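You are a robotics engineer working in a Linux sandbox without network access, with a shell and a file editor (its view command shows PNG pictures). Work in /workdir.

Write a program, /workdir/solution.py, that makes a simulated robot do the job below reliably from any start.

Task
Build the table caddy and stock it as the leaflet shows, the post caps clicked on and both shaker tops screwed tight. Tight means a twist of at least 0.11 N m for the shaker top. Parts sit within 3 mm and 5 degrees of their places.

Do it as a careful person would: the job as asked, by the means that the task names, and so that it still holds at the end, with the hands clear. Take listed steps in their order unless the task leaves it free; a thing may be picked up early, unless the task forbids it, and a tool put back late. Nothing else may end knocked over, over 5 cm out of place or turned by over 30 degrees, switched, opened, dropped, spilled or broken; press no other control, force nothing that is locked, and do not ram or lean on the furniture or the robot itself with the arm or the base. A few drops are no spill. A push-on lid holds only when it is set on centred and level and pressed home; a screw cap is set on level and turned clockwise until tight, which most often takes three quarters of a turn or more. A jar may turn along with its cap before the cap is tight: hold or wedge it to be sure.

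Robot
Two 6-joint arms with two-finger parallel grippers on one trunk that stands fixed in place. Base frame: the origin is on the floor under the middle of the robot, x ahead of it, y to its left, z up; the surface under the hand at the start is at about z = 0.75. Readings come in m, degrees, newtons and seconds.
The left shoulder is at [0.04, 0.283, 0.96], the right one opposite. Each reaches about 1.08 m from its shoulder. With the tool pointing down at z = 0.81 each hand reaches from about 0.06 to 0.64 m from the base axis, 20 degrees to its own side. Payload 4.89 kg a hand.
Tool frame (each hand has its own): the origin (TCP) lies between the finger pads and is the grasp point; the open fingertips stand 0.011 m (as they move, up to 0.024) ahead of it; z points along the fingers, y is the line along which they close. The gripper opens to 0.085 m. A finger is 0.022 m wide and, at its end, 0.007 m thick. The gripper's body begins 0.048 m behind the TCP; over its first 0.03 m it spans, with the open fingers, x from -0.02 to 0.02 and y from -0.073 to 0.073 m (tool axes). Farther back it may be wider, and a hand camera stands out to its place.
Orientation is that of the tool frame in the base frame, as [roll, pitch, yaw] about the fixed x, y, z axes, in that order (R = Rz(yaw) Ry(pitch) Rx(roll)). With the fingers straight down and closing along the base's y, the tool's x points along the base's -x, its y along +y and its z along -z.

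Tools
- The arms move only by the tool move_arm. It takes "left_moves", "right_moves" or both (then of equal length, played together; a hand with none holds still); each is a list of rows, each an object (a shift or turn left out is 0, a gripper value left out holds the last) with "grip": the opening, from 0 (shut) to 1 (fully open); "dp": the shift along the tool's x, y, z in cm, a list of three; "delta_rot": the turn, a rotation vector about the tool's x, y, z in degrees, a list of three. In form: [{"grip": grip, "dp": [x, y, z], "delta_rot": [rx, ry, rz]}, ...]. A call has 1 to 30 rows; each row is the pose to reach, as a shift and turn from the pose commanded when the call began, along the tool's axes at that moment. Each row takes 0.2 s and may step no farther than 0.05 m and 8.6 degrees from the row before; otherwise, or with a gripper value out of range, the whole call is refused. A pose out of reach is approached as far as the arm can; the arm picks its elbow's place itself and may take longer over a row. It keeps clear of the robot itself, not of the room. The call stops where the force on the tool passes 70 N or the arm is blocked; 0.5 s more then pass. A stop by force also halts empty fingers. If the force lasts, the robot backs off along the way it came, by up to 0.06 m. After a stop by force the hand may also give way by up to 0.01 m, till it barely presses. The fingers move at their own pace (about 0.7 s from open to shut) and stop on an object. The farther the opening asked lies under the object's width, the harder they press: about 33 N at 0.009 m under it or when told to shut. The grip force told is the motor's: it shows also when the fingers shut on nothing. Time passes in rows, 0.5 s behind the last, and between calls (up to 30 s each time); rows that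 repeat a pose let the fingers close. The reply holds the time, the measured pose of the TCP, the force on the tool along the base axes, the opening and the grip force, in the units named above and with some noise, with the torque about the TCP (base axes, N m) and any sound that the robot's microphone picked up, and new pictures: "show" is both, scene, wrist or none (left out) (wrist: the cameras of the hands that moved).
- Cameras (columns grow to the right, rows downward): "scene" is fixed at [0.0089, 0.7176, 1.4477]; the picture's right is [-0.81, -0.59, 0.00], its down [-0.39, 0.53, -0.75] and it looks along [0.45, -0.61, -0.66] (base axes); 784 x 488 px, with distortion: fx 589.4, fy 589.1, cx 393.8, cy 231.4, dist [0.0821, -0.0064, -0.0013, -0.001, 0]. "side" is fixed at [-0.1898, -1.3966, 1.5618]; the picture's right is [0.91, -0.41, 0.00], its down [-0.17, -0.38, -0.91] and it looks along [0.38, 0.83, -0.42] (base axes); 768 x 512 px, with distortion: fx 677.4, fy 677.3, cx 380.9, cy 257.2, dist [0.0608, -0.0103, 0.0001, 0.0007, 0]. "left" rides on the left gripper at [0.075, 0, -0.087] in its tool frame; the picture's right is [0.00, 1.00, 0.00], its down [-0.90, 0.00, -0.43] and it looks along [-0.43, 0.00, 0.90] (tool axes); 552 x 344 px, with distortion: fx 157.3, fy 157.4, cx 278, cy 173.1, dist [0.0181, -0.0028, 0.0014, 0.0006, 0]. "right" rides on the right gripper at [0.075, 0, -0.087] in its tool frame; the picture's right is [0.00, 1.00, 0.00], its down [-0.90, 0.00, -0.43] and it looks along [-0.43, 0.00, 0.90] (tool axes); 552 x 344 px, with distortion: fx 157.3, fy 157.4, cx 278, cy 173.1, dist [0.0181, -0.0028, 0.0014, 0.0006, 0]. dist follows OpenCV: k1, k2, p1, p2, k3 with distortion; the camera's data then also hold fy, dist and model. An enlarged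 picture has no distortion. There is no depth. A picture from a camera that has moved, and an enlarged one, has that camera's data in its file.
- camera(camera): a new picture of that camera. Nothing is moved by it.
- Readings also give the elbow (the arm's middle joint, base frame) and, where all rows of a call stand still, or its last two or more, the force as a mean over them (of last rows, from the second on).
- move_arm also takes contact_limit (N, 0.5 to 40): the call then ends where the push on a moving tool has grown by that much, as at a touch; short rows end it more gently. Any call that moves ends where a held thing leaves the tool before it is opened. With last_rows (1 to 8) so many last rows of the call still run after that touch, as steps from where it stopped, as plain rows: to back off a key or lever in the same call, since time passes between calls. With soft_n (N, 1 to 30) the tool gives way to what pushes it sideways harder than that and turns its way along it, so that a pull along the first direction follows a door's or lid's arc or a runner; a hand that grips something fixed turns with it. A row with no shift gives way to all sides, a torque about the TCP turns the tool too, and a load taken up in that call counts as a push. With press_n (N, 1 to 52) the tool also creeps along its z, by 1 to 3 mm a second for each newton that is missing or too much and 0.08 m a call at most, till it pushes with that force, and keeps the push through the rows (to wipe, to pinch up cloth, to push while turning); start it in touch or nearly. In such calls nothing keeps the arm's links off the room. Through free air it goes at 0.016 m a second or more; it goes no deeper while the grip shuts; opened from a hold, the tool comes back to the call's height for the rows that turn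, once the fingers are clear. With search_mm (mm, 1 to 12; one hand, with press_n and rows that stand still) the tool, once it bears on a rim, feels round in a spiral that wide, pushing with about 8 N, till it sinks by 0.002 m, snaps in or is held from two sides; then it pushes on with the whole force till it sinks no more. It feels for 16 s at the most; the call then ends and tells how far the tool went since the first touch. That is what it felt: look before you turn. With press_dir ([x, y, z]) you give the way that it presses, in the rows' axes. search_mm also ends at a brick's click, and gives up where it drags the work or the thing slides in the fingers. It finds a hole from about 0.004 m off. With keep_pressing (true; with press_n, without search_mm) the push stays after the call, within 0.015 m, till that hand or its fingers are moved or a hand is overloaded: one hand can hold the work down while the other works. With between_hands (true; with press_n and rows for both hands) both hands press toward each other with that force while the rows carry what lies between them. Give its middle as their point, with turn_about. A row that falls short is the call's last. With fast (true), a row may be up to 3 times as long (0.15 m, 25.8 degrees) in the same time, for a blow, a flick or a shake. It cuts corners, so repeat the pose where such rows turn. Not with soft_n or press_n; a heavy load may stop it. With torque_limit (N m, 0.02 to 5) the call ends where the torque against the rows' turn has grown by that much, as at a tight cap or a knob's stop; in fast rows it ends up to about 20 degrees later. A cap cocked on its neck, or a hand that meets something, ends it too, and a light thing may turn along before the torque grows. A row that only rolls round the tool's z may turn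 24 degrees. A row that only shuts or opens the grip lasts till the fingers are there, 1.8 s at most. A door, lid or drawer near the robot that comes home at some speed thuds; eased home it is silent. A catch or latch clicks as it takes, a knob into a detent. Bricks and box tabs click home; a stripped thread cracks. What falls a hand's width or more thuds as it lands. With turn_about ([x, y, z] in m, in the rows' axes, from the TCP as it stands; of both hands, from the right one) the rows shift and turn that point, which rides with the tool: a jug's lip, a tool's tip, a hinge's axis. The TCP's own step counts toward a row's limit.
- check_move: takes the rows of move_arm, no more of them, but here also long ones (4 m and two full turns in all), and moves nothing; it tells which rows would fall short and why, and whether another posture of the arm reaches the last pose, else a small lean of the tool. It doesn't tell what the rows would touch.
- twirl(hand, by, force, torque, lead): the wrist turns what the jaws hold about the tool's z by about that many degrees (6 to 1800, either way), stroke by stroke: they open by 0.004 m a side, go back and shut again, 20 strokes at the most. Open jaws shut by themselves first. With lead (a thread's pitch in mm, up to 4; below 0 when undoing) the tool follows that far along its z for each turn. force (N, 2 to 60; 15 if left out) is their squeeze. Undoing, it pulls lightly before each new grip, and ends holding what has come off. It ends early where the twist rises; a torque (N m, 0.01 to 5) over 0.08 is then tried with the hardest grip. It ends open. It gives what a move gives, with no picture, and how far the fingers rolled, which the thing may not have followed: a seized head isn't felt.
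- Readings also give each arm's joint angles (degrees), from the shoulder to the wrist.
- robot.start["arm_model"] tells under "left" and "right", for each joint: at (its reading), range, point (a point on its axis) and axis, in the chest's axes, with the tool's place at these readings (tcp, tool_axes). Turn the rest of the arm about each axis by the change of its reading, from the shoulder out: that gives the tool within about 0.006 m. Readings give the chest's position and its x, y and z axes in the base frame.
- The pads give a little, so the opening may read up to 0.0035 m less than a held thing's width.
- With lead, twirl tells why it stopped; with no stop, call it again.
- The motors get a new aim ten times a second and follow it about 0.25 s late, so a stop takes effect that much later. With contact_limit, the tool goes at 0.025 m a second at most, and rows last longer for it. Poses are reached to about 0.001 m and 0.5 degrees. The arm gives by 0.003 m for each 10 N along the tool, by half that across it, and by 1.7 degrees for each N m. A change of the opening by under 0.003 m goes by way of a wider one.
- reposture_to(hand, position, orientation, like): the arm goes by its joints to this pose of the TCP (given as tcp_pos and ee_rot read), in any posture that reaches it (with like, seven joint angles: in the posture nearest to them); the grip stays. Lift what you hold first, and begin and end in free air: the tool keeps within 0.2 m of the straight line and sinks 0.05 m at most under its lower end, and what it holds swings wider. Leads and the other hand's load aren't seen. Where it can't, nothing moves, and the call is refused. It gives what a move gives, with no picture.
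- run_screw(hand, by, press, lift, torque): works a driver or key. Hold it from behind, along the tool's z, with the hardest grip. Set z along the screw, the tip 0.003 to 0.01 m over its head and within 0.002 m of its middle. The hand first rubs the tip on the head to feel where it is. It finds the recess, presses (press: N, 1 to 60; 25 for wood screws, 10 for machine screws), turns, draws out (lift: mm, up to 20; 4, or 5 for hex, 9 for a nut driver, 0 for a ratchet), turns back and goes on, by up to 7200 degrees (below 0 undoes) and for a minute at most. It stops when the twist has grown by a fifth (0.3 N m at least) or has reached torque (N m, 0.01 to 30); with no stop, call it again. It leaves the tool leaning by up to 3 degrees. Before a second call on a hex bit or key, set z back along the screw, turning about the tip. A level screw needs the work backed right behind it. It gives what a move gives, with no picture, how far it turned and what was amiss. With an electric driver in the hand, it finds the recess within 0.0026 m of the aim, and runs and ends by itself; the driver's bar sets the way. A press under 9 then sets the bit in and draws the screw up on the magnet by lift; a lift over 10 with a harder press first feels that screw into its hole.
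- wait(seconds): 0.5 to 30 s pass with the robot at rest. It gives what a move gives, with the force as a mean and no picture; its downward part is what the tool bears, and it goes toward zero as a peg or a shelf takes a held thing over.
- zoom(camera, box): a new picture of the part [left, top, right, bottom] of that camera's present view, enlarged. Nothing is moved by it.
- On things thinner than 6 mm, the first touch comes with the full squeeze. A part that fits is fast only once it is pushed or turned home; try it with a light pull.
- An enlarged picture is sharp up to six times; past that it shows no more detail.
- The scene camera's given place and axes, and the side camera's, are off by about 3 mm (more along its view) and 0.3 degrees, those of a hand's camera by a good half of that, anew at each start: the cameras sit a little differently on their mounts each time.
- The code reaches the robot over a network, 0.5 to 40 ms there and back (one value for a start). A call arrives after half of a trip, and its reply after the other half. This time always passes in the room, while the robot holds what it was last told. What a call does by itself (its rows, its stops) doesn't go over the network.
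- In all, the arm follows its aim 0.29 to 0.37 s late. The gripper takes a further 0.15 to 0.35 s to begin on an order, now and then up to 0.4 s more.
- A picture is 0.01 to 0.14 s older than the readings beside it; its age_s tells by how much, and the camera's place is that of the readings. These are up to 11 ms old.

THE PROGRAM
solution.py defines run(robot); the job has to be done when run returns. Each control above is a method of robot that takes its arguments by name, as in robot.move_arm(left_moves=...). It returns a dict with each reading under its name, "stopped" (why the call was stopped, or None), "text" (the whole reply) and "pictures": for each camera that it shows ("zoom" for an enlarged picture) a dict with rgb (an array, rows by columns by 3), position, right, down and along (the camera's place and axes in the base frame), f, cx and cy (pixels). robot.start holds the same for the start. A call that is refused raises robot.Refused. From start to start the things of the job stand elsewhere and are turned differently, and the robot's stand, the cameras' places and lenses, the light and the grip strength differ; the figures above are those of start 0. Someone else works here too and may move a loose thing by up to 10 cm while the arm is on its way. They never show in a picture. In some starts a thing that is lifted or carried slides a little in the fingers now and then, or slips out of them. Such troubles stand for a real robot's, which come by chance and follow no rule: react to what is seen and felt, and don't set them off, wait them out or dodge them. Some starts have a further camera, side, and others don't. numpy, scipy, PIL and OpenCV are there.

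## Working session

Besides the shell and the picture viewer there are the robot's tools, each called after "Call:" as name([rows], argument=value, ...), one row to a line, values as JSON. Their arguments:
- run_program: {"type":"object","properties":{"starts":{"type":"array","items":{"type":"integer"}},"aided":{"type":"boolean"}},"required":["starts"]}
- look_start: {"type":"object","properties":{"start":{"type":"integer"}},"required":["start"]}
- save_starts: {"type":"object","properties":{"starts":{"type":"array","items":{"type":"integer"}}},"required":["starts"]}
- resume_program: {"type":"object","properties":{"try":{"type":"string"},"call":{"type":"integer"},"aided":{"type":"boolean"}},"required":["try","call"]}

Start 0 reads:
clock: 0.0
left_tcp_pos: [0.5166, 0.2175, 1.0323]
left_ee_rot: [180.0, 0.0, 180.0]
left_contact_force: [0.0, 0.6, -0.3]
left_moment: [0.01, -0.01, 0.03]
left_gripper_width: 0.0852
left_grasp_force: 0.1
left_joint angles: [8.4, 0.7, 0.0, 105.7, 106.4, 90.0, 8.3]
left_elbow: [0.0677, 0.4129, 1.3841]
right_tcp_pos: [0.6035, -0.1905, 1.0459]
right_ee_rot: [180.0, 0.0, -180.0]
right_contact_force: [0.3, -0.1, 0.3]
right_moment: [-0.01, -0.03, 0.0]
right_gripper_width: 0.0854
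right_grasp_force: 0.0
right_joint angles: [9.8, 12.6, 0.0, 90.2, 102.8, 90.0, 9.8]
right_elbow: [0.1508, -0.3968, 1.375]
chest position: [-0.0001, -0.0, 0.96]
chest axes: [[1.0, -0.0002, 0.0], [0.0002, 1.0, 0.0], [0.0, 0.0, 1.0]]
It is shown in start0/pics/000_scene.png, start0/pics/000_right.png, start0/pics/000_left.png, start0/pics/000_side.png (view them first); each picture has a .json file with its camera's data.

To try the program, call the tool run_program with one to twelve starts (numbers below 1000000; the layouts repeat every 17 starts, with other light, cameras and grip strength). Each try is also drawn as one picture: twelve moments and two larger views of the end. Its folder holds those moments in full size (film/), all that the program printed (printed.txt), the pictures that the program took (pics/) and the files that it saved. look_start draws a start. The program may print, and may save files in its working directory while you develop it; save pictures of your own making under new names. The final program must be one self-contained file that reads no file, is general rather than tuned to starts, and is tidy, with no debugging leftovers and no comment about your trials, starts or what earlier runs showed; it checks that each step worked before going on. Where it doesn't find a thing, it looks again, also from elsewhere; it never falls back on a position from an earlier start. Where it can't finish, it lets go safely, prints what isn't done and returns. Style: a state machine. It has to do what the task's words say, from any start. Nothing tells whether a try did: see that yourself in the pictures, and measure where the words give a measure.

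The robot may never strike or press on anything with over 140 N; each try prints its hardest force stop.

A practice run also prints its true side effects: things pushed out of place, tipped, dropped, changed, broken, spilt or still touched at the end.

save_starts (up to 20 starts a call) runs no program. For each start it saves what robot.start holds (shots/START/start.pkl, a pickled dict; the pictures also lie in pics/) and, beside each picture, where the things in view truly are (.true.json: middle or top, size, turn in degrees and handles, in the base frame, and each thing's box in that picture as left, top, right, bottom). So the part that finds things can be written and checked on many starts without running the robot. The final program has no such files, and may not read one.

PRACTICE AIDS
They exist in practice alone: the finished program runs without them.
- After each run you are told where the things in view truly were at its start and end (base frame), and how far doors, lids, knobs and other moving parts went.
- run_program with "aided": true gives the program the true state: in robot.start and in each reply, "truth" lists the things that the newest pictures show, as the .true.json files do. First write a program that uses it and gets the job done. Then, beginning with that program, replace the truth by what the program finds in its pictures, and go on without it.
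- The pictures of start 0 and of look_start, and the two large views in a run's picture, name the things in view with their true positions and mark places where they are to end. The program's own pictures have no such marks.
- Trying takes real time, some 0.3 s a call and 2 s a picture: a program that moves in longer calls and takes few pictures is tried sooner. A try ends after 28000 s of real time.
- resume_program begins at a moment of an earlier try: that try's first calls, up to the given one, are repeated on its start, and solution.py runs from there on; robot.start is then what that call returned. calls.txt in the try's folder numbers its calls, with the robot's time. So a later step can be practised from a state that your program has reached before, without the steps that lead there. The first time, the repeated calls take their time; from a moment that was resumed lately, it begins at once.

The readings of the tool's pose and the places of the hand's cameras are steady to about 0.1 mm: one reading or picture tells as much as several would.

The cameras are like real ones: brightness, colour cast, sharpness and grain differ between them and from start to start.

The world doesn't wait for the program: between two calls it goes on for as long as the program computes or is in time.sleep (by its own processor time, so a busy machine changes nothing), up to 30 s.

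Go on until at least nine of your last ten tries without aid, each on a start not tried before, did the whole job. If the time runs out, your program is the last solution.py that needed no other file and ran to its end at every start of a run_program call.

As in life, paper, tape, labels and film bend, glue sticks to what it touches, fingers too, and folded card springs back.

```bash
cd /workdir; ls -laR . | head -50; for f in start0/pics/*.json; do echo $f; cat $f; echo; done; nproc; free -g; python3 -V; pip list 2>/dev/null
```

```text
.:
total 16
drwxr-xr-x  4 agent agent 4096 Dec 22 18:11 .
drwxr-xr-x 22 root  root  4096 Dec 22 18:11 ..
drwxr-xr-x  2 agent agent 4096 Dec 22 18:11 pics
drwxr-xr-x  3 agent agent 4096 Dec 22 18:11 start0

./pics:
total 8
drwxr-xr-x 2 agent agent 4096 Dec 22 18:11 .
drwxr-xr-x 4 agent agent 4096 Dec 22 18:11 ..

./start0:
total 12
drwxr-xr-x 3 agent agent 4096 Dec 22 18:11 .
drwxr-xr-x 4 agent agent 4096 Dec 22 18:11 ..
drwxr-xr-x 2 agent agent 4096 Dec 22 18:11 pics

./start0/pics:
total 1572
drwxr-xr-x 2 agent agent   4096 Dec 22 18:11 .
drwxr-xr-x 3 agent agent   4096 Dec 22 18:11 ..
-rw-r--r-- 1 agent agent    272 Jan  1  1970 000_left.json
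-rw-r--r-- 1 agent agent 264345 Jan  1  1970 000_left.png
-rw-r--r-- 1 agent agent    276 Jan  1  1970 000_right.json
-rw-r--r-- 1 agent agent 256315 Jan  1  1970 000_right.png
-rw-r--r-- 1 agent agent    278 Jan  1  1970 000_scene.json
-rw-r--r-- 1 agent agent 536723 Jan  1  1970 000_scene.png
-rw-r--r-- 1 agent agent    276 Jan  1  1970 000_side.json
-rw-r--r-- 1 agent agent 516520 Jan  1  1970 000_side.png
start0/pics/000_left.json
{"position": [0.441, 0.2171, 1.1191], "right": [-0.001, 1.0, -0.0015], "down": [0.9026, 0.0014, 0.4305], "along": [0.4305, -0.001, -0.9026], "f": 157.3, "cx": 278.0, "cy": 173.1, "fy": 157.4, "dist": [0.0181, -0.0028, 0.0014, 0.0006, 0], "model": "radial", "age_s": 0.116}
start0/pics/000_right.json
{"position": [0.5294, -0.1912, 1.1328], "right": [-0.0007, 1.0, -0.0014], "down": [0.9027, 0.0012, 0.4303], "along": [0.4303, -0.0009, -0.9027], "f": 157.3, "cx": 278.0, "cy": 173.1, "fy": 157.4, "dist": [0.0181, -0.0028, 0.0014, 0.0006, 0], "model": "radial", "age_s": 0.129}
start0/pics/000_scene.json
{"position": [0.0089, 0.7176, 1.4477], "right": [-0.8055, -0.5925, 0.0], "down": [-0.3896, 0.5297, -0.7534], "along": [0.4464, -0.6069, -0.6576], "f": 589.4, "cx": 393.8, "cy": 231.4, "fy": 589.1, "dist": [0.0821, -0.0064, -0.0013, -0.001, 0], "model": "radial", "age_s": 0.121}
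start0/pics/000_side.json
{"position": [-0.1898, -1.3966, 1.5618], "right": [0.91, -0.4147, 0.0], "down": [-0.1736, -0.3809, -0.9082], "along": [0.3766, 0.8264, -0.4186], "f": 677.4, "cx": 380.9, "cy": 257.2, "fy": 677.3, "dist": [0.0608, -0.0103, 0.0001, 0.0007, 0], "model": "radial", "age_s": 0.134}
2
               total        used        free      shared  buff/cache   available
Mem:               3           0           3           0           0           3
Swap:              0           0           0
Python 3.13.15
```

View /workdir/start0/pics/000_scene.png

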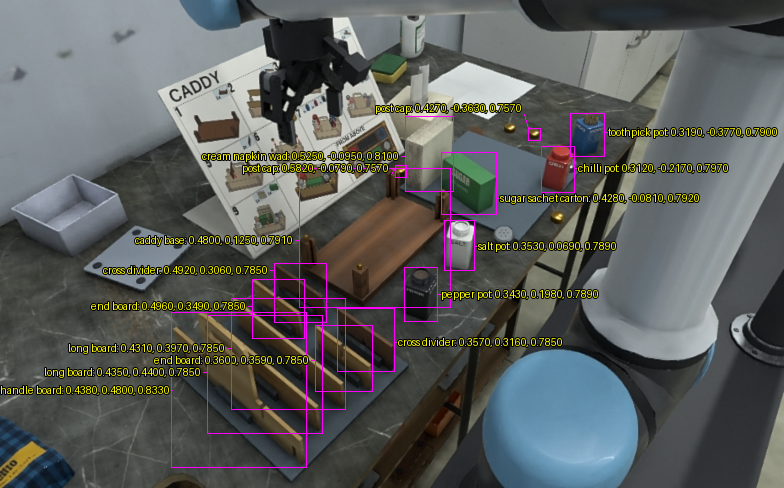

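View /workdir/start0/pics/000_right.png

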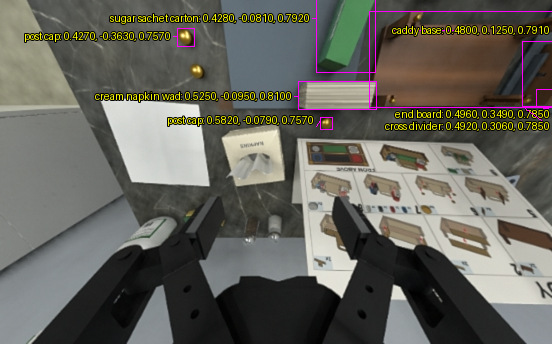

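View /workdir/start0/pics/000_left.png

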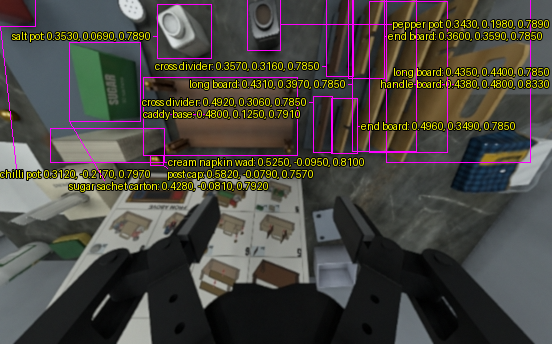

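View /workdir/start0/pics/000_side.png

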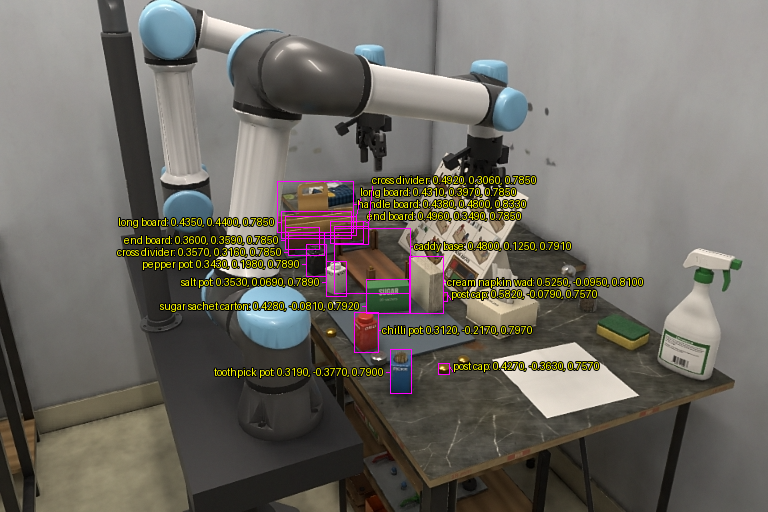

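Call:
save_starts(starts=[0,1,2,3,4,5,6,7,8,9,10,11,12,13,14,15,16])

```text
shots/0: start.pkl, pics/000_scene.true.json, pics/000_right.true.json, pics/000_left.true.json, pics/000_side.true.json
shots/1: start.pkl, pics/000_scene.true.json, pics/000_right.true.json, pics/000_left.true.json, pics/000_side.true.json
shots/2: start.pkl, pics/000_scene.true.json, pics/000_right.true.json, pics/000_left.true.json, pics/000_side.true.json
shots/3: start.pkl, pics/000_scene.true.json, pics/000_right.true.json, pics/000_left.true.json, pics/000_side.true.json
shots/4: start.pkl, pics/000_scene.true.json, pics/000_right.true.json, pics/000_left.true.json, pics/000_side.true.json
shots/5: start.pkl, pics/000_scene.true.json, pics/000_right.true.json, pics/000_left.true.json, pics/000_side.true.json
shots/6: start.pkl, pics/000_scene.true.json, pics/000_right.true.json, pics/000_left.true.json, pics/000_side.true.json
shots/7: start.pkl, pics/000_scene.true.json, pics/000_right.true.json, pics/000_left.true.json, pics/000_side.true.json
shots/8: start.pkl, pics/000_scene.true.json, pics/000_right.true.json, pics/000_left.true.json, pics/000_side.true.json
shots/9: start.pkl, pics/000_scene.true.json, pics/000_right.true.json, pics/000_left.true.json, pics/000_side.true.json
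shots/10: start.pkl, pics/000_scene.true.json, pics/000_right.true.json, pics/000_left.true.json, pics/000_side.true.json
shots/11: start.pkl, pics/000_scene.true.json, pics/000_right.true.json, pics/000_left.true.json, pics/000_side.true.json
shots/12: start.pkl, pics/000_scene.true.json, pics/000_right.true.json, pics/000_left.true.json, pics/000_side.true.json
shots/13: start.pkl, pics/000_scene.true.json, pics/000_right.true.json, pics/000_left.true.json, pics/000_side.true.json
shots/14: start.pkl, pics/000_scene.true.json, pics/000_right.true.json, pics/000_left.true.json, pics/000_side.true.json
shots/15: start.pkl, pics/000_scene.true.json, pics/000_right.true.json, pics/000_left.true.json, pics/000_side.true.json
shots/16: start.pkl, pics/000_scene.true.json, pics/000_right.true.json, pics/000_left.true.json, pics/000_side.true.json
```

```bash
cd /workdir; ls -R shots/0; cat shots/0/pics/000_scene.true.json; echo; python3 -c "
import pickle
s=pickle.load(open('shots/0/start.pkl','rb'))
for k,v in s.items():
    if k=='pictures':
        for c,p in v.items(): print(c,{a:(b.shape if hasattr(b,'shape') and a=='rgb' else b) for a,b in p.items()})
    else: print(k,repr(v))
"; python3 -c "
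import cv2,scipy,numpy,PIL;print(cv2.__version__,scipy.__version__,numpy.__version__,PIL.__version__)"; python3 -c "import matplotlib" ; python3 -c "import torch"; python3 -c "import sklearn"; which gcc g++ cc
```

```text
shots/0:
pics
start.pkl

shots/0/pics:
000_left.json
000_left.png
000_left.true.json
000_right.json
000_right.png
000_right.true.json
000_scene.json
000_scene.png
000_scene.true.json
000_side.json
000_side.png
000_side.true.json
{"time_s": 0.0, "things": [{"name": "caddy base", "centre": [0.48, 0.125, 0.791], "size": [0.25, 0.132, 0.081], "yaw": -90.0, "tilt": 0, "foot_top_z": [0.75, 0.831], "box": [299, 168, 450, 307]}, {"name": "handle board", "centre": [0.438, 0.48, 0.833], "size": [0.254, 0.005, 0.15], "yaw": -5.0, "tilt": 2, "foot_top_z": [0.758, 0.908], "box": [171, 312, 306, 467]}, {"name": "long board", "centre": [0.435, 0.44, 0.785], "size": [0.219, 0.005, 0.055], "yaw": -5.0, "tilt": 0, "foot_top_z": [0.758, 0.813], "box": [207, 315, 322, 433]}, {"name": "end board", "centre": [0.36, 0.359, 0.785], "size": [0.1, 0.005, 0.055], "yaw": -5.0, "tilt": 0, "foot_top_z": [0.758, 0.813], "box": [315, 325, 372, 391]}, {"name": "cross divider", "centre": [0.357, 0.316, 0.785], "size": [0.103, 0.005, 0.055], "yaw": -5.0, "tilt": 0, "foot_top_z": [0.758, 0.813], "box": [337, 308, 394, 371]}, {"name": "long board", "centre": [0.431, 0.397, 0.785], "size": [0.219, 0.005, 0.055], "yaw": -5.0, "tilt": 0, "foot_top_z": [0.758, 0.813], "box": [231, 298, 345, 409]}, {"name": "end board", "centre": [0.496, 0.349, 0.785], "size": [0.1, 0.005, 0.055], "yaw": -5.0, "tilt": 0, "foot_top_z": [0.758, 0.813], "box": [252, 279, 304, 338]}, {"name": "cross divider", "centre": [0.492, 0.306, 0.785], "size": [0.103, 0.005, 0.055], "yaw": -5.0, "tilt": 0, "foot_top_z": [0.758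, 0.813], "box": [274, 263, 326, 322]}, {"name": "salt pot", "centre": [0.353, 0.069, 0.789], "size": [0.041, 0.041, 0.078], "yaw": 111.0, "tilt": 0, "foot_top_z": [0.75, 0.828], "box": [444, 220, 474, 270]}, {"name": "pepper pot", "centre": [0.343, 0.198, 0.789], "size": [0.041, 0.041, 0.078], "yaw": 100.0, "tilt": 0, "foot_top_z": [0.75, 0.828], "box": [404, 267, 437, 321]}, {"name": "chilli pot", "centre": [0.312, -0.217, 0.797], "size": [0.041, 0.041, 0.078], "yaw": -173.0, "tilt": 0, "foot_top_z": [0.758, 0.836], "box": [541, 146, 574, 192]}, {"name": "toothpick pot", "centre": [0.319, -0.377, 0.79], "size": [0.041, 0.041, 0.08], "yaw": 61.0, "tilt": 0, "foot_top_z": [0.75, 0.83], "box": [570, 113, 604, 156]}, {"name": "sugar sachet carton", "centre": [0.428, -0.081, 0.792], "size": [0.102, 0.039, 0.068], "yaw": -16.0, "tilt": 0, "foot_top_z": [0.758, 0.826], "box": [441, 152, 496, 214]}, {"name": "cream napkin wad", "centre": [0.525, -0.095, 0.81], "size": [0.105, 0.105, 0.038], "yaw": -90.0, "tilt": 90, "foot_top_z": [0.758, 0.863], "box": [405, 116, 453, 191]}, {"name": "post cap", "centre": [0.582, -0.079, 0.757], "size": [0.024, 0.024, 0.015], "yaw": 101.0, "tilt": 0, "foot_top_z": [0.75, 0.765], "box": [395, 165, 406, 177]}, {"name": "post cap", "centre": [0.427, -0.363, 0.757], "size": [0.024, 0.024, 0.015], "yaw": -73.0, "tilt": 0, "foot_top_z": [0.75, 0.765], "box": [528, 128, 540, 140]}]}
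stopped None
text 'clock: 0.0\nleft_tcp_pos: [0.5166, 0.2175, 1.0323]\nleft_ee_rot: [180.0, 0.0, 180.0]\nleft_contact_force: [0.0, 0.6, -0.3]\nleft_moment: [0.01, -0.01, 0.03]\nleft_gripper_width: 0.0852\nleft_grasp_force: 0.1\nleft_joint angles: [8.4, 0.7, 0.0, 105.7, 106.4, 90.0, 8.3]\nleft_elbow: [0.0677, 0.4129, 1.3841]\nright_tcp_pos: [0.6035, -0.1905, 1.0459]\nright_ee_rot: [180.0, 0.0, -180.0]\nright_contact_force: [0.3, -0.1, 0.3]\nright_moment: [-0.01, -0.03, 0.0]\nright_gripper_width: 0.0854\nright_grasp_force: 0.0\nright_joint angles: [9.8, 12.6, 0.0, 90.2, 102.8, 90.0, 9.8]\nright_elbow: [0.1508, -0.3968, 1.375]\nchest position: [-0.0001, -0.0, 0.96]\nchest axes: [[1.0, -0.0002, 0.0], [0.0002, 1.0, 0.0], [0.0, 0.0, 1.0]]'
clock 0.0
left_tcp_pos [0.5166, 0.2175, 1.0323]
left_ee_rot [180.0, 0.0, 180.0]
left_contact_force [0.0, 0.6, -0.3]
left_moment [0.01, -0.01, 0.03]
left_gripper_width 0.0852
left_grasp_force 0.1
left_joint angles [8.4, 0.7, 0.0, 105.7, 106.4, 90.0, 8.3]
left_elbow [0.0677, 0.4129, 1.3841]
right_tcp_pos [0.6035, -0.1905, 1.0459]
right_ee_rot [180.0, 0.0, -180.0]
right_contact_force [0.3, -0.1, 0.3]
right_moment [-0.01, -0.03, 0.0]
right_gripper_width 0.0854
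right_grasp_force 0.0
right_joint angles [9.8, 12.6, 0.0, 90.2, 102.8, 90.0, 9.8]
right_elbow [0.1508, -0.3968, 1.375]
chest position [-0.0001, -0.0, 0.96]
chest axes [[1.0, -0.0002, 0.0], [0.0002, 1.0, 0.0], [0.0, 0.0, 1.0]]
scene {'position': array([0.0089, 0.7176, 1.4477]), 'right': array([-0.8055, -0.5925,  0.    ]), 'down': array([-0.3896,  0.5297, -0.7534]), 'along': array([ 0.4464, -0.6069, -0.6576]), 'f': 589.4, 'cx': 393.8, 'cy': 231.4, 'fy': 589.1, 'dist': array([ 0.0821, -0.0064, -0.0013, -0.001 ,  0.    ]), 'model': 'radial', 'age_s': 0.121, 'rgb': (488, 784, 3)}
right {'position': array([ 0.5294, -0.1912,  1.1328]), 'right': array([-7.0e-04,  1.0e+00, -1.4e-03]), 'down': array([0.9027, 0.0012, 0.4303]), 'along': array([ 4.303e-01, -9.000e-04, -9.027e-01]), 'f': 157.3, 'cx': 278.0, 'cy': 173.1, 'fy': 157.4, 'dist': array([ 0.0181, -0.0028,  0.0014,  0.0006,  0.    ]), 'model': 'radial', 'age_s': 0.129, 'rgb': (344, 552, 3)}
left {'position': array([0.441 , 0.2171, 1.1191]), 'right': array([-0.001 ,  1.    , -0.0015]), 'down': array([0.9026, 0.0014, 0.4305]), 'along': array([ 0.4305, -0.001 , -0.9026]), 'f': 157.3, 'cx': 278.0, 'cy': 173.1, 'fy': 157.4, 'dist': array([ 0.0181, -0.0028,  0.0014,  0.0006,  0.    ]), 'model': 'radial', 'age_s': 0.116, 'rgb': (344, 552, 3)}
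side {'position': array([-0.1898, -1.3966,  1.5618]), 'right': array([ 0.91  , -0.4147,  0.    ]), 'down': array([-0.1736, -0.3809, -0.9082]), 'along': array([ 0.3766,  0.8264, -0.4186]), 'f': 677.4, 'cx': 380.9, 'cy': 257.2, 'fy': 677.3, 'dist': array([ 0.0608, -0.0103,  0.0001,  0.0007,  0.    ]), 'model': 'radial', 'age_s': 0.134, 'rgb': (512, 768, 3)}
arm_model {'left': {'at': [8.35, 0.69, 0.0, 105.69, 106.38, 90.0, 8.34], 'range': [[-170.0, 170.0], [-95.0, 112.0], [0.0, 0.0], [2.0, 164.0], [-66.0, 273.0], [-170.0, 170.0], [-175.0, 175.0]], 'point': [[0.06, 0.42, 0.0], [0.04, 0.2835, 0.0], [0.04, 0.2835, 0.0], [0.0641, 0.4123, 0.425], [0.4362, 0.3577, 0.3144], [0.4177, 0.232, 0.3144], [0.5166, 0.2175, 0.2144]], 'axis': [[0.0, 0.0, -1.0], [0.1453, 0.9894, 0.0], [0.0, 0.0, 0.0], [0.1453, 0.9894, 0.0], [-0.1453, -0.9894, 0.0], [0.9894, -0.1453, -0.0001], [0.0001, 0.0001, 1.0]], 'slides': [False, False, False, False, False, False, False], 'tcp': [0.5166, 0.2175, 0.0723], 'tool_axes': [[-1.0, 0.0002, 0.0001], [0.0002, 1.0, -0.0001], [-0.0001, -0.0001, -1.0]]}, 'right': {'at': [9.77, 12.57, 0.0, 90.21, 102.78, 90.0, 9.78], 'range': [[-170.0, 170.0], [-95.0, 112.0], [0.0, 0.0], [2.0, 164.0], [-66.0, 273.0], [-170.0, 170.0], [-175.0, 175.0]], 'point': [[0.06, -0.42, 0.0], [0.0366, -0.284, 0.0], [0.0366, -0.284, 0.0], [0.15, -0.3974, 0.4148], [0.5267, -0.3325, 0.3281], [0.5052, -0.2074, 0.3281], [0.6037, -0.1904, 0.2281]], 'axis': [[0.0, 0.0, 1.0], [-0.1697, 0.9855, 0.0], [0.0, 0.0, 0.0], [-0.1697, 0.9855, 0.0], [0.1697, -0.9855, 0.0], [-0.9855, -0.1697, 0.0], [0.0, 0.0, -1.0]], 'slides': [False, False, False, False, False, False, False], 'tcp': [0.6037, -0.1904, 0.086], 'tool_axes': [[-1.0, 0.0002, 0.0], [0.0002, 1.0, 0.0], [0.0, 0.0, -1.0]]}}
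4.12.0 1.16.1 2.3.5 12.3.0Traceback (most recent call last):
  File "<string>", line 1, in <module>
    import matplotlib
ModuleNotFoundError: No module named 'matplotlib'
Traceback (most recent call last):
  File "<string>", line 1, in <module>
    import torch
ModuleNotFoundError: No module named 'torch'
Traceback (most recent call last):
  File "<string>", line 1, in <module>
    import sklearn
ModuleNotFoundError: No module named 'sklearn'
which: no gcc in (/usr/local/sbin:/usr/local/bin:/usr/sbin:/usr/bin:/sbin:/bin)
which: no g++ in (/usr/local/sbin:/usr/local/bin:/usr/sbin:/usr/bin:/sbin:/bin)
which: no cc in (/usr/local/sbin:/usr/local/bin:/usr/sbin:/usr/bin:/sbin:/bin)
```

```bash
cd /workdir; mkdir -p tmp; python3 -c "
import pickle,json,glob,numpy as np,cv2
from PIL import Image
ims=[]
for i in range(17):
    s=pickle.load(open(f'shots/{i}/start.pkl','rb'))
    im=s['pictures']['scene']['rgb'].copy()
    cv2.putText(im,str(i),(10,30),0,1,(255,255,0),2)
    ims.append(im)
    print(i,list(s['pictures']),s['pictures']['scene']['position'],s['pictures']['scene']['along'],s['pictures']['scene']['f'],im.shape,s['pictures']['left']['f'],s['pictures']['left']['rgb'].shape,s['left_tcp_pos'],s['right_tcp_pos'],s['chest position'])
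for k in range(0,17,4):
    g=ims[k:k+4]
    while len(g)<4:g.append(np.zeros_like(ims[0]))
    g=[cv2.resize(x,(784,488)) for x in g]
    Image.fromarray(np.vstack([np.hstack(g[:2]),np.hstack(g[2:])])).save(f'tmp/m{k//4}.png')
"
```

```text
0 ['scene', 'right', 'left', 'side'] [0.0089 0.7176 1.4477] [ 0.4464 -0.6069 -0.6576] 589.4 (488, 784, 3) 157.3 (344, 552, 3) [0.5166, 0.2175, 1.0323] [0.6035, -0.1905, 1.0459] [-0.0001, -0.0, 0.96]
1 ['scene', 'right', 'left', 'side'] [ 0.0553 -1.2063  2.1245] [ 0.223   0.637  -0.7379] 679.1 (488, 784, 3) 157.3 (344, 552, 3) [0.5429, 0.1392, 1.0735] [0.5837, -0.3623, 1.0402] [-0.0001, 0.0, 0.9601]
2 ['scene', 'right', 'left', 'side'] [ 0.9947 -0.4533  1.4515] [-0.5788  0.5119 -0.6347] 577.2 (488, 784, 3) 157.3 (344, 552, 3) [0.6429, 0.1829, 1.0545] [0.609, -0.3156, 1.1024] [0.0, 0.0002, 0.96]
3 ['scene', 'right', 'left', 'side'] [0.9604 0.3649 1.6258] [-0.5208 -0.3391 -0.7835] 571.9 (488, 784, 3) 157.3 (344, 552, 3) [0.5033, 0.2469, 1.0258] [0.6714, -0.2962, 1.0561] [0.0, 0.0001, 0.9601]
4 ['scene', 'right', 'left', 'side'] [ 0.9238 -0.4429  1.6534] [-0.419   0.4169 -0.8066] 473.4 (488, 784, 3) 157.3 (344, 552, 3) [0.6733, 0.2835, 1.0387] [0.5421, -0.1428, 1.0575] [-0.0, 0.0001, 0.96]
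5 ['scene', 'right', 'left', 'side'] [-0.0377 -0.9539  1.588 ] [ 0.4273  0.6715 -0.6054] 679.1 (488, 784, 3) 157.3 (344, 552, 3) [0.6335, 0.1945, 1.0817] [0.6361, -0.255, 1.0354] [0.0001, 0.0, 0.96]
6 ['scene', 'right', 'left', 'side'] [0.94   0.4486 1.6136] [-0.5271 -0.3597 -0.7699] 521.9 (488, 784, 3) 157.3 (344, 552, 3) [0.5135, 0.2247, 1.0721] [0.7041, -0.2969, 1.0061] [0.0001, -0.0001, 0.96]
7 ['scene', 'right', 'left', 'side'] [0.8593 0.4657 1.6337] [-0.4055 -0.4082 -0.8179] 572.4 (488, 784, 3) 157.3 (344, 552, 3) [0.4952, 0.2627, 1.0794] [0.6155, -0.1723, 1.072] [0.0001, 0.0, 0.9601]
8 ['scene', 'right', 'left', 'side'] [ 0.0467 -0.3067  1.6964] [ 0.4169  0.4366 -0.7973] 587.2 (488, 784, 3) 157.3 (344, 552, 3) [0.6418, 0.4671, 1.0311] [0.5512, -0.1024, 1.0878] [0.0001, -0.0001, 0.9599]
9 ['scene', 'right', 'left', 'side'] [-0.068   0.7172  1.3879] [ 0.6029 -0.5777 -0.5503] 592.9 (488, 784, 3) 157.3 (344, 552, 3) [0.603, 0.2834, 1.0808] [0.658, -0.2944, 1.0557] [0.0001, 0.0001, 0.9601]
10 ['scene', 'right', 'left', 'side'] [0.9729 0.4276 1.5555] [-0.5152 -0.461  -0.7225] 524.9 (488, 784, 3) 157.3 (344, 552, 3) [0.556, 0.0705, 1.0452] [0.4681, -0.4789, 1.0813] [0.0001, -0.0, 0.9602]
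11 ['scene', 'right', 'left', 'side'] [ 0.9186 -0.3802  1.646 ] [-0.3724  0.4428 -0.8156] 466.5 (488, 784, 3) 157.3 (344, 552, 3) [0.5019, 0.2498, 1.1034] [0.5277, -0.1889, 1.0706] [0.0, -0.0, 0.9599]
12 ['scene', 'right', 'left', 'side'] [ 0.0935 -0.7033  1.3677] [ 0.3939  0.7321 -0.5558] 510.1 (488, 784, 3) 157.3 (344, 552, 3) [0.6741, 0.3616, 1.0929] [0.5321, -0.1761, 1.0815] [-0.0, -0.0002, 0.96]
13 ['scene', 'right', 'left', 'side'] [ 0.0661 -0.6984  1.4383] [ 0.5009  0.6157 -0.6083] 679.1 (488, 784, 3) 157.3 (344, 552, 3) [0.5728, 0.3827, 1.0911] [0.639, -0.1699, 1.0168] [0.0001, -0.0002, 0.9599]
14 ['scene', 'right', 'left', 'side'] [1.041  0.4436 1.6749] [-0.5023 -0.3149 -0.8053] 571.8 (488, 784, 3) 157.3 (344, 552, 3) [0.6131, 0.3001, 1.0893] [0.6442, -0.2592, 1.0528] [0.0001, 0.0002, 0.9599]
15 ['scene', 'right', 'left', 'side'] [0.976  0.6318 1.4617] [-0.5219 -0.5659 -0.6382] 534.4 (488, 784, 3) 157.3 (344, 552, 3) [0.5131, 0.226, 1.0616] [0.6305, -0.3098, 1.03] [0.0001, 0.0, 0.9602]
16 ['scene', 'right', 'left', 'side'] [0.8754 0.5266 1.5627] [-0.5036 -0.4377 -0.7448] 532.8 (488, 784, 3) 157.3 (344, 552, 3) [0.5796, 0.3934, 1.0706] [0.5528, -0.092, 1.0927] [0.0, -0.0, 0.9602]
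```

View /workdir/tmp/m0.png

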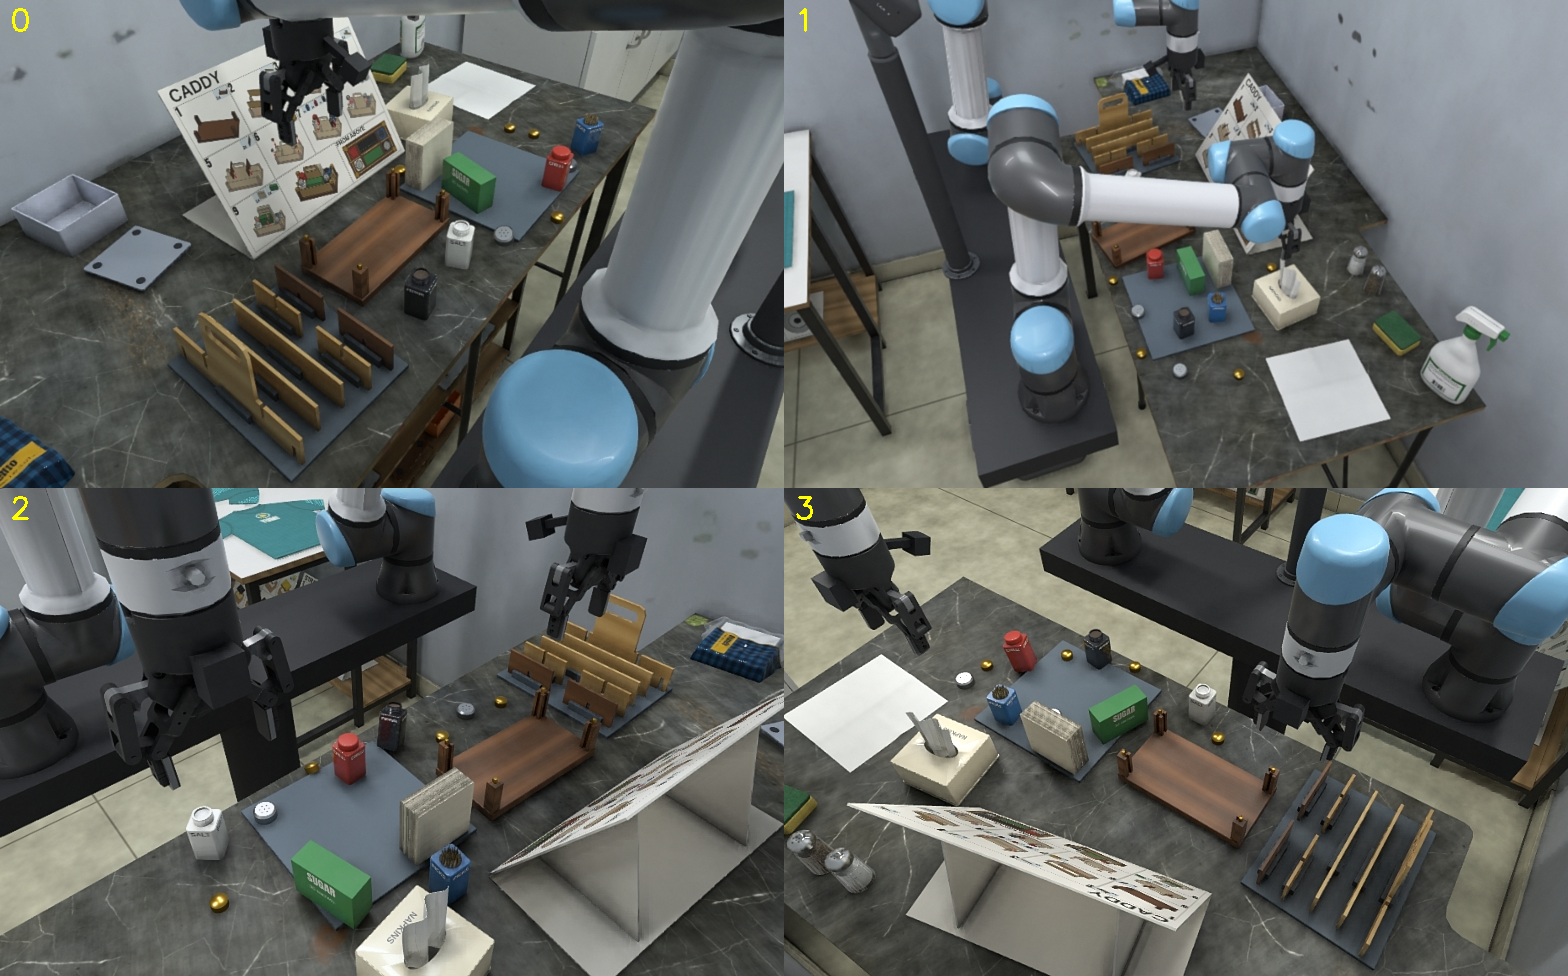

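View /workdir/tmp/m1.png

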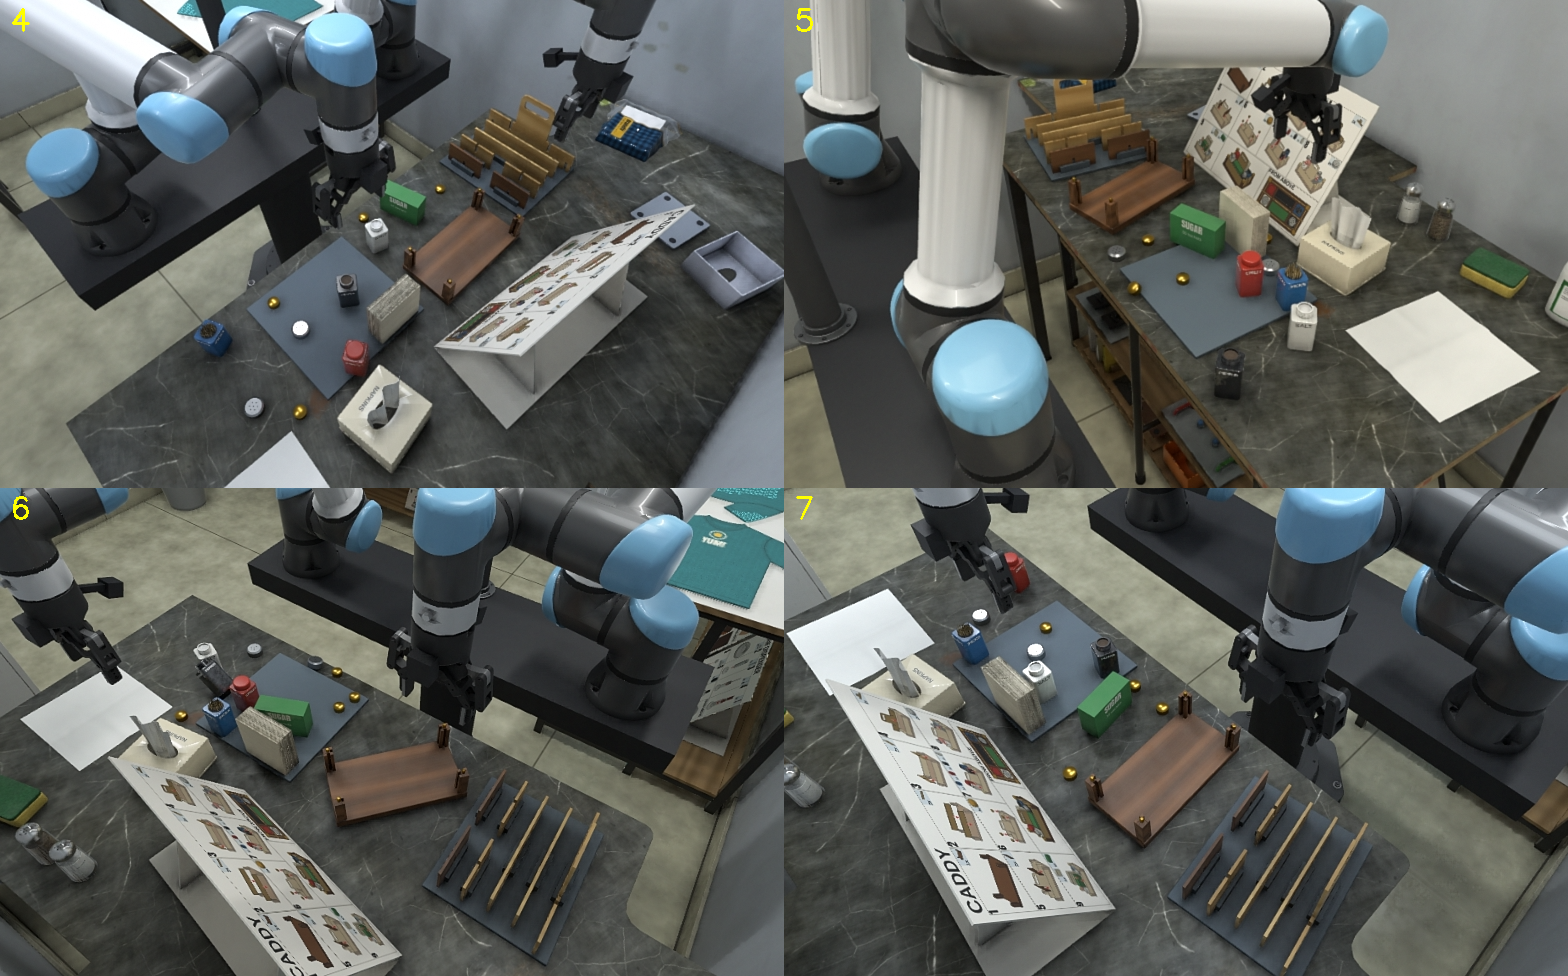

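```bash
cd /workdir; python3 -c "
import json,glob
for i in range(17):
    seen={}
    for f in sorted(glob.glob(f'shots/{i}/pics/*.true.json')):
        for t in json.load(open(f))['things']:
            seen[(t['name'],tuple(t['centre']))]=t
    print('---',i)
    for k,t in sorted(seen.items()):
        if i>2 and ('board' in k[0] or 'divider' in k[0]) and 'handle' not in k[0]: continue
        ex={a:b for a,b in t.items() if a not in('name','centre','size','yaw','tilt','foot_top_z','box')}
        print(' ',t['name'][:14],*t['centre'],t['size'] if i<2 else '',int(t['yaw']),t['tilt'] or '',ex or '')
"
```

```text
--- 0
  caddy base 0.48 0.125 0.791 [0.25, 0.132, 0.081] -90  
  chilli pot 0.312 -0.217 0.797 [0.041, 0.041, 0.078] -173  
  cream napkin w 0.525 -0.095 0.81 [0.105, 0.105, 0.038] -90 90 
  cross divider 0.357 0.316 0.785 [0.103, 0.005, 0.055] -5  
  cross divider 0.492 0.306 0.785 [0.103, 0.005, 0.055] -5  
  end board 0.36 0.359 0.785 [0.1, 0.005, 0.055] -5  
  end board 0.496 0.349 0.785 [0.1, 0.005, 0.055] -5  
  handle board 0.438 0.48 0.833 [0.254, 0.005, 0.15] -5 2 
  long board 0.431 0.397 0.785 [0.219, 0.005, 0.055] -5  
  long board 0.435 0.44 0.785 [0.219, 0.005, 0.055] -5  
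  pepper pot 0.343 0.198 0.789 [0.041, 0.041, 0.078] 100  
  post cap 0.427 -0.363 0.757 [0.024, 0.024, 0.015] -73  
  post cap 0.582 -0.079 0.757 [0.024, 0.024, 0.015] 101  
  salt pot 0.353 0.069 0.789 [0.041, 0.041, 0.078] 111  
  sugar sachet c 0.428 -0.081 0.792 [0.102, 0.039, 0.068] -16  
  toothpick pot 0.319 -0.377 0.79 [0.041, 0.041, 0.08] 61  
--- 1
  caddy base 0.389 -0.007 0.791 [0.25, 0.132, 0.081] 13  
  chilli pot 0.375 -0.147 0.797 [0.041, 0.041, 0.078] 77  
  cream napkin w 0.525 -0.195 0.81 [0.105, 0.105, 0.038] -90 90 
  cross divider 0.383 0.243 0.785 [0.103, 0.005, 0.055] 8  
  cross divider 0.518 0.262 0.785 [0.103, 0.005, 0.055] 8  
  end board 0.377 0.285 0.785 [0.1, 0.005, 0.055] 8  
  end board 0.512 0.305 0.785 [0.1, 0.005, 0.055] 8  
  handle board 0.426 0.42 0.833 [0.254, 0.005, 0.15] 8 2 
  long board 0.432 0.38 0.785 [0.219, 0.005, 0.055] 8  
  long board 0.438 0.338 0.785 [0.219, 0.005, 0.055] 8  
  pepper pot 0.385 -0.339 0.797 [0.041, 0.041, 0.078] 8  
  post cap 0.266 -0.134 0.757 [0.024, 0.024, 0.015] -67  
  post cap 0.271 -0.365 0.757 [0.024, 0.024, 0.015] 45  
  salt pot 0.409 0.165 0.789 [0.041, 0.041, 0.078] 55  
  sugar sachet c 0.453 -0.195 0.792 [0.102, 0.039, 0.068] -90  
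  toothpick pot 0.475 -0.322 0.798 [0.041, 0.041, 0.08] 77  
--- 2
  caddy base 0.592 0.181 0.791  -94  
  chilli pot 0.427 -0.049 0.797  -176  
  cream napkin w 0.619 -0.041 0.81  -92 90 
  cross divider 0.462 0.38 0.785  -1  
  cross divider 0.597 0.378 0.785  -1  
  end board 0.462 0.423 0.785  -1  
  end board 0.598 0.421 0.785  -1  
  handle board 0.532 0.548 0.833  -1 2 
  long board 0.531 0.465 0.785  -1  
  long board 0.531 0.508 0.785  -1  
  pepper pot 0.41 0.061 0.793  28 15 
  post cap 0.462 0.135 0.757  -152  
  post cap 0.465 0.292 0.757  -55  
  salt pot 0.407 -0.29 0.789  46  
  sugar sachet c 0.598 -0.212 0.792  -167  
  toothpick pot 0.687 -0.082 0.79  -94  
--- 3
  caddy base 0.489 0.096 0.791  -90  
  chilli pot 0.439 -0.363 0.793  119 11 
  cream napkin w 0.575 -0.145 0.81  -90 90 
  handle board 0.48 0.447 0.833  -2 2 
  pepper pot 0.346 -0.234 0.797  -8  
  post cap 0.318 -0.164 0.757  -158  
  post cap 0.381 0.077 0.757  -81  
  salt pot 0.347 0.019 0.789  -89  
  sugar sachet c 0.459 -0.094 0.792  159  
  toothpick pot 0.559 -0.287 0.798  100  
--- 4
  caddy base 0.613 0.084 0.791  90  
  chilli pot 0.64 -0.258 0.797  -146  
  cream napkin w 0.625 -0.145 0.81  -90 90 
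  handle board 0.52 0.448 0.833  0 2 
  pepper pot 0.523 -0.175 0.797  144  
  post cap 0.386 -0.008 0.757  -24  
  post cap 0.455 0.186 0.757  159  
  salt pot 0.461 -0.035 0.789  73  
  sugar sachet c 0.435 0.073 0.784  14  
  toothpick pot 0.415 -0.42 0.79  -155  
--- 5
  caddy base 0.533 0.118 0.791  15  
  chilli pot 0.559 -0.255 0.797  -23  
  cream napkin w 0.625 -0.145 0.81  -90 90 
  handle board 0.556 0.443 0.833  -6 2 
  pepper pot 0.401 -0.415 0.789  136  
  post cap 0.383 -0.148 0.763  71 36 
  post cap 0.48 -0.033 0.757  175  
  salt pot 0.559 -0.397 0.789  49  
  sugar sachet c 0.552 -0.099 0.792  113  
  toothpick pot 0.6 -0.321 0.798  74  
--- 6
  caddy base 0.486 0.137 0.791  -41  
  chilli pot 0.503 -0.23 0.797  -90  
  cream napkin w 0.575 -0.095 0.81  -90 90 
  handle board 0.497 0.481 0.833  1 2 
  pepper pot 0.502 -0.326 0.792  -88 46 
  post cap 0.401 -0.065 0.765  84  
  post cap 0.602 -0.329 0.757  90  
  salt pot 0.471 -0.376 0.789  157  
  sugar sachet c 0.501 -0.125 0.792  113  
  toothpick pot 0.575 -0.23 0.798  -90  
--- 7
  caddy base 0.522 0.089 0.791  4  
  chilli pot 0.419 -0.493 0.789  -73  
  cream napkin w 0.625 -0.195 0.81  -90 90 
  handle board 0.51 0.414 0.833  10 2 
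  pepper pot 0.441 -0.164 0.797  72  
  post cap 0.429 -0.096 0.757  -90  
  post cap 0.642 -0.029 0.757  123  
  salt pot 0.567 -0.203 0.797  -2  
  sugar sachet c 0.511 -0.082 0.784  -170  
  toothpick pot 0.604 -0.375 0.798  5  
--- 8
  caddy base 0.515 0.185 0.791  -90  
  chilli pot 0.528 -0.213 0.797  88  
  cream napkin w 0.566 -0.037 0.81  -87 90 
  handle board 0.458 0.548 0.833  9 2 
  pepper pot 0.519 -0.324 0.789  52  
  post cap 0.362 0.134 0.757  -35  
  post cap 0.648 -0.096 0.757  -121  
  salt pot 0.625 0.205 0.789  -175  
  sugar sachet c 0.434 -0.016 0.792  13  
  toothpick pot 0.333 -0.016 0.798  51  
--- 9
  caddy base 0.444 0.125 0.791  -89  
  chilli pot 0.478 -0.208 0.797  -166  
  cream napkin w 0.525 -0.095 0.81  -90 90 
  handle board 0.447 0.488 0.833  5 2 
  pepper pot 0.45 -0.335 0.789  125  
  post cap 0.278 -0.303 0.757  28  
  post cap 0.353 -0.224 0.765  -4  
  salt pot 0.529 -0.332 0.789  43  
  sugar sachet c 0.453 -0.095 0.792  -90  
  toothpick pot 0.369 -0.072 0.798  -66  
--- 10
  caddy base 0.513 -0.011 0.791  58  
  chilli pot 0.632 -0.474 0.789  -89  
  cream napkin w 0.625 -0.245 0.81  -90 90 
  handle board 0.535 0.361 0.833  -1 2 
  pepper pot 0.401 -0.216 0.797  -117  
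  post cap 0.365 -0.31 0.757  106  
  post cap 0.563 -0.243 0.765  -149  
  salt pot 0.623 -0.339 0.797  170  
  sugar sachet c 0.51 -0.435 0.792  -2  
  toothpick pot 0.546 -0.341 0.798  -138  
--- 11
  caddy base 0.55 0.148 0.791  -91  
  chilli pot 0.437 -0.058 0.797  -152  
  cream napkin w 0.625 -0.095 0.81  -90 90 
  handle board 0.519 0.52 0.833  7 2 
  pepper pot 0.413 -0.127 0.797  -14  
  post cap 0.692 0.092 0.757  69  
  post cap 0.709 -0.102 0.757  80  
  salt pot 0.514 -0.014 0.794  1 23 
  sugar sachet c 0.54 -0.141 0.792  -84  
  toothpick pot 0.611 -0.274 0.798  -173  
--- 12
  caddy base 0.531 0.104 0.791  0  
  chilli pot 0.44 -0.078 0.789  139  
  cream napkin w 0.625 -0.195 0.81  -90 90 
  handle board 0.548 0.4 0.833  -9 2 
  pepper pot 0.471 -0.179 0.797  150  
  post cap 0.384 -0.14 0.763  -131 34 
  post cap 0.405 -0.246 0.765  -77  
  salt pot 0.484 -0.01 0.789  93  
  sugar sachet c 0.545 -0.164 0.792  80  
  toothpick pot 0.547 -0.297 0.798  -47  
--- 13
  caddy base 0.633 0.112 0.791  -100  
  chilli pot 0.697 -0.363 0.793  25 16 
  cream napkin w 0.675 -0.145 0.81  -90 90 
  handle board 0.568 0.479 0.833  6 2 
  pepper pot 0.539 -0.202 0.797  -147  
  post cap 0.433 0.179 0.757  41  
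  post cap 0.499 -0.265 0.765  -107  
  salt pot 0.463 0.108 0.789  -17  
  sugar sachet c 0.603 -0.145 0.792  -90  
  toothpick pot 0.518 -0.412 0.79  -34  
--- 14
  caddy base 0.627 0.131 0.791  -97  
  chilli pot 0.549 -0.24 0.797  -10  
  cream napkin w 0.675 -0.095 0.81  -90 90 
  handle board 0.556 0.514 0.833  14 2 
  pepper pot 0.448 -0.136 0.797  -90  
  post cap 0.505 0.097 0.757  -122  
  post cap 0.587 -0.168 0.765  -40  
  salt pot 0.434 0.015 0.789  100  
  sugar sachet c 0.641 -0.365 0.77  9 90 
  toothpick pot 0.512 -0.044 0.798  -84  
--- 15
  caddy base 0.535 0.085 0.791  -94  
  chilli pot 0.466 -0.124 0.797  -170  
  cream napkin w 0.625 -0.145 0.81  -90 90 
  handle board 0.553 0.45 0.833  -1 2 
  pepper pot 0.485 -0.213 0.797  83  
  post cap 0.395 -0.092 0.765  -104  
  post cap 0.635 -0.272 0.765  -77  
  salt pot 0.665 0.177 0.789  -65  
  sugar sachet c 0.407 -0.318 0.792  -84  
  toothpick pot 0.476 -0.387 0.79  106  
--- 16
  caddy base 0.467 0.135 0.791  92  
  chilli pot 0.513 -0.196 0.797  81  
  cream napkin w 0.516 -0.099 0.81  -92 90 
  handle board 0.455 0.489 0.833  -8 2 
  pepper pot 0.342 0.037 0.789  94  
  post cap 0.279 0.015 0.757  -161  
  post cap 0.574 0.008 0.757  67  
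  salt pot 0.399 -0.16 0.797  -21  
  sugar sachet c 0.313 0.166 0.784  111  
  toothpick pot 0.566 -0.302 0.794  -106 37 
```

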